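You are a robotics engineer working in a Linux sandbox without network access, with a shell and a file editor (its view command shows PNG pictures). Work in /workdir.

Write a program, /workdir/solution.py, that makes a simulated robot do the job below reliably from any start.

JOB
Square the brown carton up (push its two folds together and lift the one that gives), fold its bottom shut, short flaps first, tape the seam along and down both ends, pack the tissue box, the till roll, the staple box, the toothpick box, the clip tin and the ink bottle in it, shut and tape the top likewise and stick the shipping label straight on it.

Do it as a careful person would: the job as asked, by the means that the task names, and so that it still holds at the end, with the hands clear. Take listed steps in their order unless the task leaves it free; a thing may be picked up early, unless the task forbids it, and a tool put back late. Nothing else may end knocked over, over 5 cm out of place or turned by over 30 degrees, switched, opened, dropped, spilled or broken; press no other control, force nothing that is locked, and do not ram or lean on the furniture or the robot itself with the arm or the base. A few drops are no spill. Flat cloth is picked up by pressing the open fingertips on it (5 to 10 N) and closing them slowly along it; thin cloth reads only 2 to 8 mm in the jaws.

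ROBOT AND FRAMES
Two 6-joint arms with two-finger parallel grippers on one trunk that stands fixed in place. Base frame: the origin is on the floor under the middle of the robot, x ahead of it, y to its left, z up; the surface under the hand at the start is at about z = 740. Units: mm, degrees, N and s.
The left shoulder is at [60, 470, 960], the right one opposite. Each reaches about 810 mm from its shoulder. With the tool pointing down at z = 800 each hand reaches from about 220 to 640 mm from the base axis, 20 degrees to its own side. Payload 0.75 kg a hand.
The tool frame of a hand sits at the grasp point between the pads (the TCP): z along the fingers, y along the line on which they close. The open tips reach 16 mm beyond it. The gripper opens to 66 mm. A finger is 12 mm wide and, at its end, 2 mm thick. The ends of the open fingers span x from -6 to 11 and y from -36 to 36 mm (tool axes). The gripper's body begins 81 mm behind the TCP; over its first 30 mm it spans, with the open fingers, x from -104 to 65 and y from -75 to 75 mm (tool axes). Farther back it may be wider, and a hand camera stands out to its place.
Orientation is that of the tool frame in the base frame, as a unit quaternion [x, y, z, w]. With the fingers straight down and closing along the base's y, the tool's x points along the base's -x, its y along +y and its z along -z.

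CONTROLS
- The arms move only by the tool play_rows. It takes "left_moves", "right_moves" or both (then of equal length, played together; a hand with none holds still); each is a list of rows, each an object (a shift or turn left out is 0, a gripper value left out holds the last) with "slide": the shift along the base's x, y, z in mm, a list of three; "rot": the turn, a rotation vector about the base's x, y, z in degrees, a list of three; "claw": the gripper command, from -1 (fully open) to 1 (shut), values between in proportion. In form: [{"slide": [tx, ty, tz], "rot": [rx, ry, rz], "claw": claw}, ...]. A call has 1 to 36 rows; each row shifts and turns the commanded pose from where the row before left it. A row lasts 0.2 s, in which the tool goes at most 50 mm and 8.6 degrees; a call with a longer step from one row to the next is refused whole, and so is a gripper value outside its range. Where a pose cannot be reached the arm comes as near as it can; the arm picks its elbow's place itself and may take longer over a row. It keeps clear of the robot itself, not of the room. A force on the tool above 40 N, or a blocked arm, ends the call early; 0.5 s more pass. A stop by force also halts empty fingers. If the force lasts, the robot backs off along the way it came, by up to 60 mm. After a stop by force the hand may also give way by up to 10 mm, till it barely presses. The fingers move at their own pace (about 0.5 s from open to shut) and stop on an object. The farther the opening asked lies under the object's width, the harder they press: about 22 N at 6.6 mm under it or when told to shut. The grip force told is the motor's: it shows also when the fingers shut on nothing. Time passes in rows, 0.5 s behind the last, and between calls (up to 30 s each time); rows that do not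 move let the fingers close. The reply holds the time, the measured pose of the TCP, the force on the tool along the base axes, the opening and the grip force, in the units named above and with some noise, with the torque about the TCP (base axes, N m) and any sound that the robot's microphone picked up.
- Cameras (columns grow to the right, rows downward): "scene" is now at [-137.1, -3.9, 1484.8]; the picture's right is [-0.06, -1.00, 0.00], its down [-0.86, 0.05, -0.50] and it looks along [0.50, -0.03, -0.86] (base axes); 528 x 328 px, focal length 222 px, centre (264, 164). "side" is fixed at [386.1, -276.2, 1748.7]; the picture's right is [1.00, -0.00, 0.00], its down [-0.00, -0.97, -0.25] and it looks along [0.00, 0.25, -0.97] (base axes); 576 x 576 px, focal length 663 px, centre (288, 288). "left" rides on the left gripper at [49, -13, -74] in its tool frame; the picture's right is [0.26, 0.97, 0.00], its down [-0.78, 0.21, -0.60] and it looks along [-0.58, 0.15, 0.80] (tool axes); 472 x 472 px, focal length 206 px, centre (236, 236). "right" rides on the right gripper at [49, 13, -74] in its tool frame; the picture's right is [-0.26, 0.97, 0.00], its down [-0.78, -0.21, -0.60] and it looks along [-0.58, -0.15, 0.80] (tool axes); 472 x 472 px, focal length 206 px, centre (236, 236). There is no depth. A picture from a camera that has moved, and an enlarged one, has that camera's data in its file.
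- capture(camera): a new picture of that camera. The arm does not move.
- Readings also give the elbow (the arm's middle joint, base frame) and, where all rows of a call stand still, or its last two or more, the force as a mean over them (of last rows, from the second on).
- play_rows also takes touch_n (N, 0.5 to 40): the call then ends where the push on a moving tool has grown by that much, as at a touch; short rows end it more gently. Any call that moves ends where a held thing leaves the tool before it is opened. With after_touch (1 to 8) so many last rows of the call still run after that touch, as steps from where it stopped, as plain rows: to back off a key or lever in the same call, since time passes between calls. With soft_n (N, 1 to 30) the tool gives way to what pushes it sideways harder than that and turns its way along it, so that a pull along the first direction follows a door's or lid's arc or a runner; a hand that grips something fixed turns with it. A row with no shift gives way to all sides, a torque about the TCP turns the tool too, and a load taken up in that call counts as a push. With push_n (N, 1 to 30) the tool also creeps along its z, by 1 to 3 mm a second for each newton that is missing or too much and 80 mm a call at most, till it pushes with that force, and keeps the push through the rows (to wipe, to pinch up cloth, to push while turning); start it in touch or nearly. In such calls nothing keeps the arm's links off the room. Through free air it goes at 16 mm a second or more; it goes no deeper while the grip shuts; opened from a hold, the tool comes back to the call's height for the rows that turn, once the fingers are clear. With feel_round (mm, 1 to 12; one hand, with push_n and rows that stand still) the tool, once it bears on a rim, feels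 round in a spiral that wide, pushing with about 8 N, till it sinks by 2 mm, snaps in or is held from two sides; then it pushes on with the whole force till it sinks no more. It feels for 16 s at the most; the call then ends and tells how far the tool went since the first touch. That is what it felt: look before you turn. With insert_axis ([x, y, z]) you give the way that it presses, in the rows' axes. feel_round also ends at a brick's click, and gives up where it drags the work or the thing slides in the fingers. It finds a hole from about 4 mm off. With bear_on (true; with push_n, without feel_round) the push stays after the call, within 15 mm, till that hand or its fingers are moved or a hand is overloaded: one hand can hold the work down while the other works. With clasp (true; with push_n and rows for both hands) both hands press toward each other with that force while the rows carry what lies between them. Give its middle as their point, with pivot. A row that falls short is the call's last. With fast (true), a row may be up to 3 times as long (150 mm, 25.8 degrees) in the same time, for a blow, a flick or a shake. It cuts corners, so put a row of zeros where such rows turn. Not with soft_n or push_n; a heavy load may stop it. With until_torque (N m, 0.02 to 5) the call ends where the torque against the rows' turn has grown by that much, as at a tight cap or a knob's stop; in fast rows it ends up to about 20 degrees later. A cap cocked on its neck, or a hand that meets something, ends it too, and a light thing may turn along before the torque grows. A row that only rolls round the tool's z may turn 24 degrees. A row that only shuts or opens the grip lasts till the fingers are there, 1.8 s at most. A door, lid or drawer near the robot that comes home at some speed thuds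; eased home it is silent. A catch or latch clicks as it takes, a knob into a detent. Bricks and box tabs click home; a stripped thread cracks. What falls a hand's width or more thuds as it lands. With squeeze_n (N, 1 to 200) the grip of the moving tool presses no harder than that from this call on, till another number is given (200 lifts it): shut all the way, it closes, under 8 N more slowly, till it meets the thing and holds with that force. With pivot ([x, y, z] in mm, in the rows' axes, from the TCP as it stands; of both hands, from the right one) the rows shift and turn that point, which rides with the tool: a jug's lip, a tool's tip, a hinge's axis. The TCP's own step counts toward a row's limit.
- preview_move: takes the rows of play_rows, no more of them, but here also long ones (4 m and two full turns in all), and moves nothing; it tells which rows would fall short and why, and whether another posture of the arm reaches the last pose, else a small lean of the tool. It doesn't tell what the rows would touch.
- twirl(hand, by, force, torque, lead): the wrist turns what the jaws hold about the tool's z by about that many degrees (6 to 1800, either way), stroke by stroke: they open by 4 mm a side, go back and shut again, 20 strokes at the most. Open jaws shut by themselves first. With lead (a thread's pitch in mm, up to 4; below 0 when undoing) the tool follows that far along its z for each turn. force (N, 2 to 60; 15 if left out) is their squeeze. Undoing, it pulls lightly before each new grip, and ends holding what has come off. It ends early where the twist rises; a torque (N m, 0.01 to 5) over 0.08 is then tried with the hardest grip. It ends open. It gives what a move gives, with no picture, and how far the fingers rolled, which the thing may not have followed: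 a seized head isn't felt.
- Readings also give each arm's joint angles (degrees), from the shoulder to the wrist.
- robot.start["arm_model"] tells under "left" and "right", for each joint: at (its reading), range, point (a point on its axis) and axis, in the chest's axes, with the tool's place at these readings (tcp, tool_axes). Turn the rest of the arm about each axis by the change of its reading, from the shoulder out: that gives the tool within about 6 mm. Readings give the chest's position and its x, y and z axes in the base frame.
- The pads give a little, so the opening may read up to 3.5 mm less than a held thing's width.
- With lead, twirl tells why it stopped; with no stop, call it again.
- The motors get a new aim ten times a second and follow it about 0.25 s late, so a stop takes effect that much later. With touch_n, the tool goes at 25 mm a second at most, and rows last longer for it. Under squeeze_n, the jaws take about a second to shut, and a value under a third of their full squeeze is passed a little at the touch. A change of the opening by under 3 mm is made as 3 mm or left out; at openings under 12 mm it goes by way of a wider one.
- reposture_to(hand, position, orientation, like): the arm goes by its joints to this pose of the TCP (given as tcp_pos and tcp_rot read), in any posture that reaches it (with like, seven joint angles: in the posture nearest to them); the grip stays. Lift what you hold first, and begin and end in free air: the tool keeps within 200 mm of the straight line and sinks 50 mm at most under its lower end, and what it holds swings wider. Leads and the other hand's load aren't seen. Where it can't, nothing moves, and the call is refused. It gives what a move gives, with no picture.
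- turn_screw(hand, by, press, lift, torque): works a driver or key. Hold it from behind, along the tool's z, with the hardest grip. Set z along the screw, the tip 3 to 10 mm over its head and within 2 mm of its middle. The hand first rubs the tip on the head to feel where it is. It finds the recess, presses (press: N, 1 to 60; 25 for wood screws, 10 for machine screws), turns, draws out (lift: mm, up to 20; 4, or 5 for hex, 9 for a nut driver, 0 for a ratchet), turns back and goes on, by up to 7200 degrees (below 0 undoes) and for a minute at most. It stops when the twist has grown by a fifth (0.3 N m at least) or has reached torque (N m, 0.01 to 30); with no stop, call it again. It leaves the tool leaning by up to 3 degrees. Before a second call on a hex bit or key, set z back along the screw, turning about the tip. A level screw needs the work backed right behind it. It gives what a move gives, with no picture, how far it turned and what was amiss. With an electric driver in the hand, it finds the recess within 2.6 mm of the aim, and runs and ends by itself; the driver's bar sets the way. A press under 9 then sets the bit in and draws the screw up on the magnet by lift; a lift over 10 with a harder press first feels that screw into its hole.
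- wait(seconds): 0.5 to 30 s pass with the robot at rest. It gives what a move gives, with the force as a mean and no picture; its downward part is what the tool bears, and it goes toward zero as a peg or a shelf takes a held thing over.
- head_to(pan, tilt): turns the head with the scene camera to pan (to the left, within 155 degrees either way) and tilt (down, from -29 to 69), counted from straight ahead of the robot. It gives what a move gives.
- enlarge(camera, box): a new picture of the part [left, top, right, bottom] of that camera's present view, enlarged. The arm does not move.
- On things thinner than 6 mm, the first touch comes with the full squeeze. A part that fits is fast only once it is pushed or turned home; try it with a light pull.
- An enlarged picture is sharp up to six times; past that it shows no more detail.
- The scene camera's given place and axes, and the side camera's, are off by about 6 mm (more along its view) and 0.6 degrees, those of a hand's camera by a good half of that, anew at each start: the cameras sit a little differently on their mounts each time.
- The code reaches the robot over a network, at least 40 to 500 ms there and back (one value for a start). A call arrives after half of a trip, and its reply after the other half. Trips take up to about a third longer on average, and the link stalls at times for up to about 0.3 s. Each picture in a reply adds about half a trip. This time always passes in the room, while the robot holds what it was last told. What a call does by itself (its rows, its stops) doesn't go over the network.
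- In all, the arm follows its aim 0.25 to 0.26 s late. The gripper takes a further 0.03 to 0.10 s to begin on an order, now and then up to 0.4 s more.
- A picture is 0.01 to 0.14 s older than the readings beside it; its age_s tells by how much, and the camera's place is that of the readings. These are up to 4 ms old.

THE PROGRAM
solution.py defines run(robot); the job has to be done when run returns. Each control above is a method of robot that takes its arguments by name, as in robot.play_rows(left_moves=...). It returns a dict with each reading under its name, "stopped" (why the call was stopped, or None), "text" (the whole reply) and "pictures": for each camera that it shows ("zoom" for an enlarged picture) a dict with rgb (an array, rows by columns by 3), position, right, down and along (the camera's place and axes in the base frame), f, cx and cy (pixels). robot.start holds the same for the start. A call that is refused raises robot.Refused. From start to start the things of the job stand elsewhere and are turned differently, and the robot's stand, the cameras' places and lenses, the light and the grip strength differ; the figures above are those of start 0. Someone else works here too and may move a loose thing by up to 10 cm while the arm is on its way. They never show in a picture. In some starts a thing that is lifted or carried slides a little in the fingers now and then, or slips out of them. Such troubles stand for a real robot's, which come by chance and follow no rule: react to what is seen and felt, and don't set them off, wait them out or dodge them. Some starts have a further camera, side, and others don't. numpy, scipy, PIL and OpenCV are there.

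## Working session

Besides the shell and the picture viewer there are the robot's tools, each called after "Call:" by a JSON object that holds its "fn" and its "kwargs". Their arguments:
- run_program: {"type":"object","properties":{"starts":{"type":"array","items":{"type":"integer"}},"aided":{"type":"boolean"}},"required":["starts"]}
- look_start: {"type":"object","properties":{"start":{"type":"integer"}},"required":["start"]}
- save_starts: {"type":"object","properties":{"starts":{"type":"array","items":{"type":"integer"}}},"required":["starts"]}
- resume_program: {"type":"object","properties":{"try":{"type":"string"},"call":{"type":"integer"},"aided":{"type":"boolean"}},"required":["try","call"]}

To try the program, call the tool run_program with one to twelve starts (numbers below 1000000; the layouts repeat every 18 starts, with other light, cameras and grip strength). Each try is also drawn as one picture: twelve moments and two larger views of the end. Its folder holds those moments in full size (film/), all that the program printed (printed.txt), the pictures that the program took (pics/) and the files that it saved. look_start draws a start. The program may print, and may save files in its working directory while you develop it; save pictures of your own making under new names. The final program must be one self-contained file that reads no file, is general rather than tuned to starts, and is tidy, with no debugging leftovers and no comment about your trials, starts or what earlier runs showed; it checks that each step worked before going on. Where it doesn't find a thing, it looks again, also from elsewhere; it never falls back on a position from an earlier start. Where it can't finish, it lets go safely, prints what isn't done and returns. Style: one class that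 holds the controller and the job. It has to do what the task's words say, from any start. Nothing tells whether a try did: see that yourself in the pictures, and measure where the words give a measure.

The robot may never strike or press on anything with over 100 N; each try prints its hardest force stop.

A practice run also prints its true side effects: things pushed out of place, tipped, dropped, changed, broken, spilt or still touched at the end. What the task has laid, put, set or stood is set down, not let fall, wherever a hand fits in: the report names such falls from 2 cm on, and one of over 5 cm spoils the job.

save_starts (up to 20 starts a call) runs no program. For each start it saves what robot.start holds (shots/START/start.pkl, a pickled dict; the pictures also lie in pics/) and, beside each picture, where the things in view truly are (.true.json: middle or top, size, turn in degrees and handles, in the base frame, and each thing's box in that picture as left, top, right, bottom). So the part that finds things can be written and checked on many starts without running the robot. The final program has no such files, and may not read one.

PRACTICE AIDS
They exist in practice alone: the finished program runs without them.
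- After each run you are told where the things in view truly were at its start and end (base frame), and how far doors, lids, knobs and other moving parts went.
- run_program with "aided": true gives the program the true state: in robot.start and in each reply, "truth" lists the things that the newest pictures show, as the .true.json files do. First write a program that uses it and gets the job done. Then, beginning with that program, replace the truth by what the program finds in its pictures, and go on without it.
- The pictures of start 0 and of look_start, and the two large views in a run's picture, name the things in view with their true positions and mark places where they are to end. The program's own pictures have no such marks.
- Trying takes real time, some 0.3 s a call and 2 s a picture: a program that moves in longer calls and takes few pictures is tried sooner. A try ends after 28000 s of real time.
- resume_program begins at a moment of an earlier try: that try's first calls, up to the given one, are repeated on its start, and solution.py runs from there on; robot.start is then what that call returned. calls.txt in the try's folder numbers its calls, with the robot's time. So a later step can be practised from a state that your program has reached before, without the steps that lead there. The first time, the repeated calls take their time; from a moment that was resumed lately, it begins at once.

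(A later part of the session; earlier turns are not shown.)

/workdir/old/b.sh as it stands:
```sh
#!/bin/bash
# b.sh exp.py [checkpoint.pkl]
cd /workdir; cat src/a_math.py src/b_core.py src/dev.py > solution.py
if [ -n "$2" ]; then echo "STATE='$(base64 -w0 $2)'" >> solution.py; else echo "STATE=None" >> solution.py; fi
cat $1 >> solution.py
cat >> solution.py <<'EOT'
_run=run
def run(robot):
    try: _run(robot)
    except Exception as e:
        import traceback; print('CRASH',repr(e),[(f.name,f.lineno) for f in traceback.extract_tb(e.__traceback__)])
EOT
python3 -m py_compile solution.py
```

```bash
cd /workdir && ls && wc -l src/*.py tools/*.py && cat b.sh v.sh
```

```text
__pycache__
b.sh
e.py
kin.py
lib0.py
old
out
pics
runs
shots
solution.py
src
start0
tools
v.sh
  200 src/1_math.py
  253 src/2_sight.py
  250 src/3_motion.py
   93 src/4_look.py
  165 src/5_square.py
   99 src/dev.py
   13 tools/L.py
   83 tools/cal1.py
   22 tools/cal2.py
   36 tools/cal3.py
   29 tools/cal4.py
   14 tools/k.py
   14 tools/kin.py
   57 tools/lay.py
   14 tools/mont.py
   14 tools/ov.py
   21 tools/top.py
   32 tools/u.py
 1409 total
#!/bin/bash
# b.sh exp.py [checkpoint.pkl]
cd /workdir; cat src/[0-9]*.py src/dev.py > solution.py
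if [ -n "$2" ]; then echo "STATE='$(base64 -w0 $2)'" >> solution.py; else echo "STATE=None" >> solution.py; fi
cat $1 >> solution.py
cat >> solution.py <<'EOT'
_run=run
def run(robot):
    try: _run(robot)
    except Exception as e:
        print('CRASH',repr(e),[(f.name,f.lineno) for f in traceback.extract_tb(e.__traceback__)][2:])
    robot.head_to(pan=120,tilt=-20)
EOT
python3 -m py_compile solution.py
#!/bin/bash
# v.sh n cols scale : log + last n pics of the newest run
cd /workdir; R=$(ls -d runs/* | tail -1); echo $R; cut -c1-190 $R/log.txt | tail -${4:-70}
python3 tools/mont.py ${2:-3} ${3:-1} $(ls $R/pics/*.png | sort -V | tail -${1:-3})
```

```bash
cd /workdir && cat src/1_math.py src/2_sight.py
```

```text
import math
from collections import namedtuple
from itertools import product

import cv2
import numpy as np
from scipy.ndimage import gaussian_filter1d
from scipy.optimize import least_squares
from scipy.spatial.distance import cdist
from scipy.spatial.transform import Rotation

HANDS = ("left", "right")
TABLE = 740.0
TIP = 16.0


def vec(*v):
    return np.array(v, float)


X, Y, Z = np.eye(3)
TOE, HEEL = vec(-6, 0, TIP), vec(6, 0, TIP)


def norm(v):
    return float(np.linalg.norm(v))


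def unit(v):
    return np.asarray(v, float) / np.linalg.norm(v)


def cos(a):
    return math.cos(math.radians(a))


def sin(a):
    return math.sin(math.radians(a))


def heading(v):
    return math.degrees(math.atan2(v[1], v[0]))


def wrap(a, period=360.0):
    return (a + period / 2) % period - period / 2


def turn(v):
    """Rotation matrix of a rotation vector in degrees."""
    return cv2.Rodrigues(np.radians(np.asarray(v, float)))[0]


def turn_of(R):
    return np.degrees(Rotation.from_matrix(R).as_rotvec())


def Rx(a):
    c, s = cos(a), sin(a)
    return np.array([[1, 0, 0], [0, c, -s], [0, s, c]])


def Ry(a):
    c, s = cos(a), sin(a)
    return np.array([[c, 0, s], [0, 1, 0], [-s, 0, c]])


def Rz(a):
    c, s = cos(a), sin(a)
    return np.array([[c, -s, 0], [s, c, 0], [0, 0, 1]])


def axes(z, y):
    """The frame with this z axis whose y axis is nearest to y."""
    z = unit(z)
    y = unit(y - z * (y @ z))
    return np.column_stack([np.cross(y, z), y, z])


def leaning(toward, tilt, y):
    """Tool axes that point down and, by the tilt, along a level direction."""
    return axes(toward * sin(tilt) - Z * cos(tilt), y)


def tip_at(p, R, point=(0, 0, TIP)):
    """The tool pose that has a point of the tool at p."""
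    return p - R @ point, R


def moved(pose, by):
    return pose[0] + by, pose[1]


def backed(pose, by):
    return moved(pose, -by * pose[1][:, 2])


# Arm kinematics. A posture is the six moving joints in degrees.

UPPER = math.hypot(60, 300)
UPPER_BEND = math.degrees(math.atan2(60, 300))
FORE = 300.0
PALM = 199.7
JOINT_RANGE = np.array([[-175, 175], [-104, 70], [2, 178], [-175, 175], [-105, 126], [-175, 175]], float)
PARK = vec(-15, -17, 108, 0, 89, 0)
JOINT_FRICTION = vec(0.22, 0.55, 0.42, 0.3, 0.14, 0.28)
JOINT_STIFFNESS = vec(70, 215, 190, 25, 70, 10) * 1000 * math.pi / 180


def side(hand):
    return 1 if hand == "right" else -1


def shoulder(hand):
    return vec(60, -470 * side(hand), 960)


def chain(hand, q, foot=np.eye(3)):
    """Elbow, wrist, TCP and tool axes of a posture; foot is the tilt of the arm's mount."""
    g = side(hand)
    waist = foot @ Rz(g * q[0])
    elbow = shoulder(hand) + waist @ Ry(q[1]) @ vec(60, 0, 300)
    fore = waist @ Ry(q[1] + q[2] - 90)
    wrist = elbow + fore[:, 0] * FORE
    R = fore @ Rx(g * q[3]) @ Ry(q[4]) @ Rx(g * q[5]) @ Ry(90)
    return elbow, wrist, wrist + R[:, 2] * PALM, R


def inverse(hand, p, R, near=None, foot=np.eye(3)):
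    """The posture for a tool pose (the one nearest to near), or None out of reach."""
    g = side(hand)
    d, R = (p - R[:, 2] * PALM - shoulder(hand)) @ foot, foot.T @ R
    span = norm(d)
    if not 20 < span < UPPER + FORE - 0.5:
        return None
    lift = math.degrees(math.acos((UPPER ** 2 + span ** 2 - FORE ** 2) / (2 * UPPER * span)))
    bend = 180 - math.degrees(math.acos((UPPER ** 2 + FORE ** 2 - span ** 2) / (2 * UPPER * FORE)))
    q1 = math.degrees(math.atan2(math.hypot(d[0], d[1]), d[2])) - lift - UPPER_BEND
    q2 = bend + UPPER_BEND
    M = (Rz(heading(d)) @ Ry(q1 + q2 - 90)).T @ R @ Ry(-90)
    q = vec(g * heading(d), q1, q2, g * heading((-M[2, 0], M[1, 0])),
            math.degrees(math.acos(max(-1, min(1, M[0, 0])))), g * heading((M[0, 2], M[0, 1])))
    if near is None:
        return q
    both = [q, q * (1, 1, 1, 1, -1, 1) + (0, 0, 0, 180, 0, 180)]
    return min((near + wrap(c - near) for c in both), key=lambda c: np.abs(c - near).sum())


def margin(q):
    """Degrees that are left to the nearest joint limit."""
    return -99.0 if q is None else float(min((q - JOINT_RANGE[:, 0]).min(), (JOINT_RANGE[:, 1] - q).min()))


def sag(hand, q):
    """How far the soft joints give under the arm's own weight."""
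    elbow, wrist, tcp, _ = chain(hand, q)
    out = Rz(side(hand) * q[0])[:, 0]
    e, w, t = ((p - shoulder(hand)) @ out for p in (elbow, wrist, tcp))
    return vec(0, (e + 1.2 * w + 0.8 * t) * 0.95e-3, (1.2 * (w - e) + 0.8 * (t - e)) * 0.92e-3, 0, 0, 0)


def wind_up(hand, q, force, point):
    """How far the joints' commands must lead for a point of the tool to exert a force."""
    g = side(hand)
    elbow, wrist, tcp, R = chain(hand, q)
    across = Rz(g * q[0])[:, 1]
    fore = unit(wrist - elbow)
    pivots = np.array([shoulder(hand), shoulder(hand), elbow, wrist, wrist, wrist])
    spins = np.array([g * Z, across, across, g * fore, turn(g * q[3] * fore) @ across, g * R[:, 2]])
    return np.cross(spins, tcp + R @ point - pivots) @ force / JOINT_STIFFNESS


def slack(q):
    """Degrees that are left to a joint limit, a stretched elbow or a straight wrist."""
    return -99.0 if q is None else min(margin(q), q[2] - 24, q[4] - 8)


def hand_balls(hand, opening):
    """Balls that fill the gripper, in the tool's axes; the first FINGER_BALLS fill the fingers' ends."""
    finger = ((3.5, 2, 12, 3), (6.5, 5, 0, 4.5), (9.5, 9, -14, 6.5), (12.5, 13.5, -30, 9), (16, 18, -50, 12),
              (14, 18, -68, 12))
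    return np.array([(i * x, j * (opening / 2 + y), z, r) for x, y, z, r in finger for i in (-1, 1) for j in (-1, 1)]
                    + [(x, y, -87, 13) for x in (-7, 7) for y in range(-63, 64, 21)]
                    + [(-12, 0, -116, 24), (-52, 0, -116, 18), (-90, 0, -120, 29), (50, 13 * side(hand), -80, 14),
                       (35, 13 * side(hand), -95, 10), (0, 0, -150, 31), (0, 0, -180, 33), (0, 0, -205, 33)])


FINGER_BALLS = 16


def arm_balls(hand, q, foot, tool):
    """The balls of a tool, and of the arm that holds it, in the base frame."""
    elbow, wrist, tcp, R = chain(hand, q, foot)
    part = np.linspace(0.15, 1, 7)[:, None]
    middles = np.vstack([tcp + tool[:, :3] @ R.T, wrist + (elbow - wrist) * part,
                         shoulder(hand) + (elbow - shoulder(hand)) * part[1::2]])
    return np.column_stack([middles, np.r_[tool[:, 3], [34] * 7, [45] * 3]])


Trouble = RuntimeError


# Shapes. A block is (axes, middle, half sizes); balls are rows of x, y, z, radius.

LONG, SHORT, FLAP, BOARD = 105.0, 80.0, 80.0, 3.5
HINGE = (50.5, 47.0, 50.5, 47.0)
FRONT, RIGHT, BACK, LEFT = range(4)


Box = namedtuple("Box", "middle R corner upper lower", defaults=(90.0, (0, 0, 0, 0), (0, 0, 0, 0)))


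def panels(box):
    """The carton's blocks: wall, upper flap and lower flap of each side. Flaps count inward."""
    a, b = X * LONG, Rz(box.corner)[:, 0] * SHORT
    blocks = []
    for k, (at, along) in enumerate(((-b, a), (a, b), (b, -a), (-a, -b))):
        S, half = box.R @ Rz(heading(along)), norm(along)
        at = box.middle + box.R @ at - S[:, 1] * BOARD / 2
        blocks.append((S, at, vec(half, BOARD / 2, HINGE[k])))
        for end, fold in ((1, box.upper[k]), (-1, box.lower[k])):
            F = S @ Rx(-end * fold)
            blocks.append((F, at + end * (S[:, 2] * HINGE[k] + F[:, 2] * FLAP / 2), vec(half - 3, BOARD / 2, FLAP / 2)))
    return blocks


def lying(x, y, yaw, corner=2.0):
    """The carton lying on its front wall, whose middle is at x, y."""
    R = Rz(yaw) @ Rx(90)
    return Box(vec(x, y, TABLE + BOARD) + R @ Rz(corner)[:, 0] * SHORT, R, corner)


def upright(x, y, yaw, corner=90.0):
    return Box(vec(x, y, TABLE + HINGE[FRONT] + FLAP), Rz(yaw), corner)


def flat_carton(*place):
    return panels(lying(*place))


def on_flap(box, k, along, out, fold=None):
    """A point in an upper flap at some fold, and the flap's axes: along the hinge, inward, outward."""
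    F, middle, _ = panels(box if fold is None else box._replace(upper=(fold,) * 4))[3 * k + 1]
    return middle + F @ (along, 0, out - FLAP / 2), F


def pinching(box, k, along, out, slant, flip, fold=None):
    """The tool pose that has an upper flap between the fingertips; the tool slants along the hinge."""
    p, F = on_flap(box, k, along, out, fold)
    return tip_at(p, F @ leaning(X, slant, flip * Y))


def standing(x, y, yaw, size, foot=TABLE):
    return Rz(yaw), vec(x, y, foot + size[2] / 2), vec(*size) / 2


def round_thing(x, y, radius, height, foot):
    return [standing(x, y, yaw, (1.92 * radius, 0.8 * radius, height), foot) for yaw in (0, 45, 90, 135)]


def border(a, b):
    """Points along the border of a rectangle with these half sides."""
    return np.array([(x, y) for x in np.linspace(-a, a, 2 + int(a / 8)) for y in np.linspace(-b, b, 2 + int(b / 8))
                     if abs(x) == a or abs(y) == b])


def carried(balls, p, R):
    return np.column_stack([p + balls[:, :3] @ R.T, balls[:, 3]])


# Squaring up: the corner's angle, how far the front wall is lifted, the hands' tilts, and their push.
SQUARING = ((2, 0, 26, 33, 0), (7, 0, 26, 33, 15), (16, 0, 26, 32, 13), (28, 0, 26, 30, 7), (42, 0, 26, 28, 4),
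            (55, 0, 26, 26, 3), (60, 5, 27, 25, 2), (70, 12, 30, 25, 2), (80, 20, 35, 25, 2), (90, 26, 42, 25, 2),
            (100, 30, 48, 25, 2), (110, 34, 52, 26, 2), (120, 42, 54, 30, 2), (130, 53, 56, 40, 2),
            (135, 57, 58, 45, 2))
EASING = ((130, 53, 56, 40, 1), (120, 42, 54, 30, 1), (110, 32, 52, 25, 0.7), (100, 20, 48, 25, 0.7),
          (92, 8, 44, 25, 0.5), (85, 3, 42, 25, 0))
# Standing it up: how far it is rolled and turned, and the part of its way that it has gone.
STANDING = ((0, 0, 0), (15, 0, 0.2), (30, 10, 0.5), (45, 25, 0.8), (60, 50, 1), (72, 80, 1), (82, 110, 1), (90, 145, 1),
            (90, 180, 1))


def at_folds(place, corner, lift, left_tilt, right_tilt, apart=0.0):
    """The tool poses that have the fingertips at the two folds of the lying carton."""
    u, v, _ = Rz(place[2]).T
    foot = vec(*place[:2], TABLE + BOARD) + u * LONG - v * 20
    left = foot - u * (2 * LONG * cos(lift) + apart) + Z * 2 * LONG * sin(lift)
    right = foot + u * (2 * SHORT * cos(corner - lift) + apart) + Z * 2 * SHORT * sin(corner - lift)
    return {"left": tip_at(left, leaning(u, left_tilt, v), TOE), "right": tip_at(right, leaning(-u, right_tilt, -v), TOE)}


def gaps(balls, blocks):
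    """The distance from each ball to the nearest block."""
    R, middle, half = map(np.array, zip(*blocks))
    local = (balls[:, :3] @ np.concatenate(R, 1)).reshape(len(balls), -1, 3) - np.einsum("bi,bij->bj", middle, R)
    out = np.abs(local) - half
    return (np.linalg.norm(np.maximum(out, 0), axis=2) + np.minimum(out.max(2), 0)).min(1) - balls[:, 3]


def first_hit(blocks, origin, directions):
    """The multiple of each direction at which its ray meets a block."""
    nearest = np.full(len(directions), np.inf)
    for R, middle, half in blocks:
        o, d = (origin - middle) @ R, directions @ R + 1e-12
        a, b = (-half - o) / d, (half - o) / d
        enter, leave = np.minimum(a, b).max(1), np.maximum(a, b).min(1)
        nearest = np.where((enter < leave) & (enter > 0), np.minimum(nearest, enter), nearest)
    return nearest


def edge_marks(blocks, step):
    """Points on the blocks' edges: the block's number, the point and the edge's direction in its axes."""
    which, points, directions = [], [], []
    for k, (_, _, half) in enumerate(blocks):
        for axis in np.flatnonzero(half > 5):
            run = np.linspace(3 - half[axis], half[axis] - 3, max(2, int(2 * half[axis] / step)))
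            for signs in ((1, 1), (1, -1), (-1, 1), (-1, -1)):
                points.append(np.insert(signs, axis, 0) * half + np.outer(run, np.eye(3)[axis]))
                directions += [np.eye(3)[axis]] * len(run)
                which += [k] * len(run)
    return np.array(which), np.vstack(points), np.array(directions)


def placed(blocks, which, points):
    R, middle, _ = map(np.array, zip(*blocks))
    return middle[which] + np.einsum("nij,nj->ni", R[which], points)


# Pictures. A view is a picture with its camera's place p and axes R (right, down, along).

View = namedtuple("View", "rgb p R f centre")


def view_of(picture):
    R = Rotation.from_matrix(np.column_stack([picture[k] for k in ("right", "down", "along")])).as_matrix()
    rgb = cv2.GaussianBlur(np.asarray(picture["rgb"], np.float32), (0, 0), 0.6)
    return View(rgb, vec(*picture["position"]), R, picture["f"], vec(picture["cx"], picture["cy"]) - 0.5)


def nudged(view, by):
    return view._replace(p=view.p + by[:3], R=turn(by[3:]) @ view.R)


def project(view, points):
    d = (points - view.p) @ view.R
    return view.centre + view.f * d[..., :2] / np.maximum(d[..., 2:], 1)


def rays(view, pixels):
    return np.concatenate([(pixels - view.centre) / view.f, np.ones_like(pixels[..., :1])], -1) @ view.R.T


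def on_level(view, pixels, z):
    d = rays(view, pixels)
    return view.p + d * (z - view.p[2]) / d[..., 2:]


def shown(view, pixels, border=3):
    return ((pixels > border) & (pixels < 2 * view.centre - border)).all(-1)


def sample(image, pixels):
    """The image's values at an array of pixels; 0 outside."""
    grid = np.clip(pixels, -9, 9999).astype(np.float32).reshape(-1, pixels.shape[-2], 2)
    return cv2.remap(image, grid, None, cv2.INTER_LINEAR).reshape(pixels.shape[:-1] + image.shape[2:])


def level_grid(middle, reach, z, step):
    """The points of a level square, with x along the rows and y along the columns."""
    run = np.arange(-reach, reach + step / 2, step)
    return np.stack(np.broadcast_arrays(middle[0] + run[:, None], middle[1] + run, z), -1)


def warmth(rgb):
    """About 0.18 on card and wood, about 0 on grey."""
    return (rgb[..., 0] - rgb[..., 2]) / (rgb.sum(-1) + 25)


def outline(view, blocks, step=8.0):
    """Points on the blocks' outline in a view, with the outward normals in the picture."""
    which, points, directions = edge_marks(blocks, step)
    at = project(view, placed(blocks, which, points))
    along = project(view, placed(blocks, which, points + directions)) - at
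    normal = along[:, ::-1] * (-1, 1) / np.linalg.norm(along, axis=1, keepdims=True)
    a, b, far_a, far_b = (np.isfinite(first_hit(blocks, view.p, rays(view, at + k * normal)))
                          for k in (0.15, -0.15, 8, -8))
    keep = (a != b) & (far_a != far_b) & shown(view, at)
    return which[keep], points[keep], np.where(a[:, None], -normal, normal)[keep]


def card_edges(view, at, normal, reach):
    """Where card gives way to grey along each normal, and whether it does."""
    run = np.arange(-reach - 3, reach + 3.1, 0.5)
    strip = sample(view.rgb, at[:, None] + run[:, None] * normal[:, None])
    warm = warmth(strip)
    fall = -gaussian_filter1d(warm, 1.5, axis=1, order=1)
    i, j = np.arange(len(at)), fall[:, 6:-6].argmax(1) + 6
    found = (warm[i, j - 6] - warm[i, j + 6] > 0.08) & (strip[i, j + 6].mean(1) > 0.3 * strip[i, j - 6].mean(1))
    a, b, c = fall[i, j - 1], fall[i, j], fall[i, j + 1]
    return at + normal * (run[j] + 0.5 * np.clip((a - c) / (2 * (a - 2 * b + c) - 1e-9), -1, 1))[:, None], found


def register(view, place):
    """The view moved till it sees the flat carton at a place, and that pose's covariance; or None."""
    blocks = flat_carton(*place)
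    which, points, normal = outline(view._replace(centre=view.centre * 2), blocks, 16)
    if len(which) < 30:
        return None
    at = project(view, placed(blocks, which, points))
    probes = rays(view, np.array([at - 7 * normal, at + 7 * normal]))
    turns = np.stack(np.meshgrid(*[np.arange(-12, 13, 2.0)] * 3), -1).reshape(-1, 3)
    turned = np.einsum("snj,tji->tsni", probes, Rotation.from_rotvec(np.radians(turns)).as_matrix())
    card = np.clip((warmth(view.rgb) - 0.09) / 0.05, -1, 1) * (view.rgb.mean(2) > 40)
    votes = sample(card, project(view, view.p + turned)).mean(2)
    by = np.r_[0, 0, 0, turns[np.argmax(votes[:, 0] - votes[:, 1])]]
    for reach in (10, 7, 5, 3, 3):
        which, points, normal = outline(nudged(view, by), blocks)
        if len(which) < 50:
            return None
        points = placed(blocks, which, points)
        edge, found = card_edges(view, project(nudged(view, by), points), normal, reach)

        def misses(x):
            return np.r_[((project(nudged(view, x), points) - edge) * normal).sum(1)[found], x[:3] / 25, x[3:] / 8]

        fit = least_squares(misses, by, loss="cauchy", f_scale=max(0.5, reach / 8))
        by = fit.x
    miss = np.abs(fit.fun[:-6])
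    if (miss < 0.7).sum() < 60 or np.median(miss) > 0.3:
        return None
    return nudged(view, by), np.linalg.inv(fit.jac.T @ fit.jac)


def best_match(image, patterns):
    """The pattern that best matches an image somewhere: score, key, and the place of its middle."""
    found = []
    for key, pattern in patterns.items():
        _, score, _, (col, row) = cv2.minMaxLoc(cv2.matchTemplate(image, pattern.astype(np.float32), cv2.TM_CCORR))
        found.append((score, key, (row + len(pattern) // 2, col + len(pattern) // 2)))
    return max(found)


def find_flat_carton(view):
    """The rough place of the flat carton in a view of the table, or None."""
    grid, around = level_grid((480, -150), 560, TABLE + 8, 4), level_grid((0, 0), 256, 0, 4)
    card = np.clip((warmth(sample(view.rgb, project(view, grid))) - 0.09) / 0.05, -1, 1)
    patterns = {}
    for yaw in range(-150, -29, 3):
        out = (np.abs(around @ Rz(yaw))[..., :2] - (185, 130)).max(2)
        inner, outer = out < 0, (out > 0) & (out < 20)
        patterns[yaw] = inner / inner.sum() - outer / outer.sum()
    score, yaw, cell = best_match(card, patterns)
    return np.r_[(grid[cell] - Rz(yaw)[:, 0] * SHORT)[:2], yaw] if score > 1.1 else None
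```

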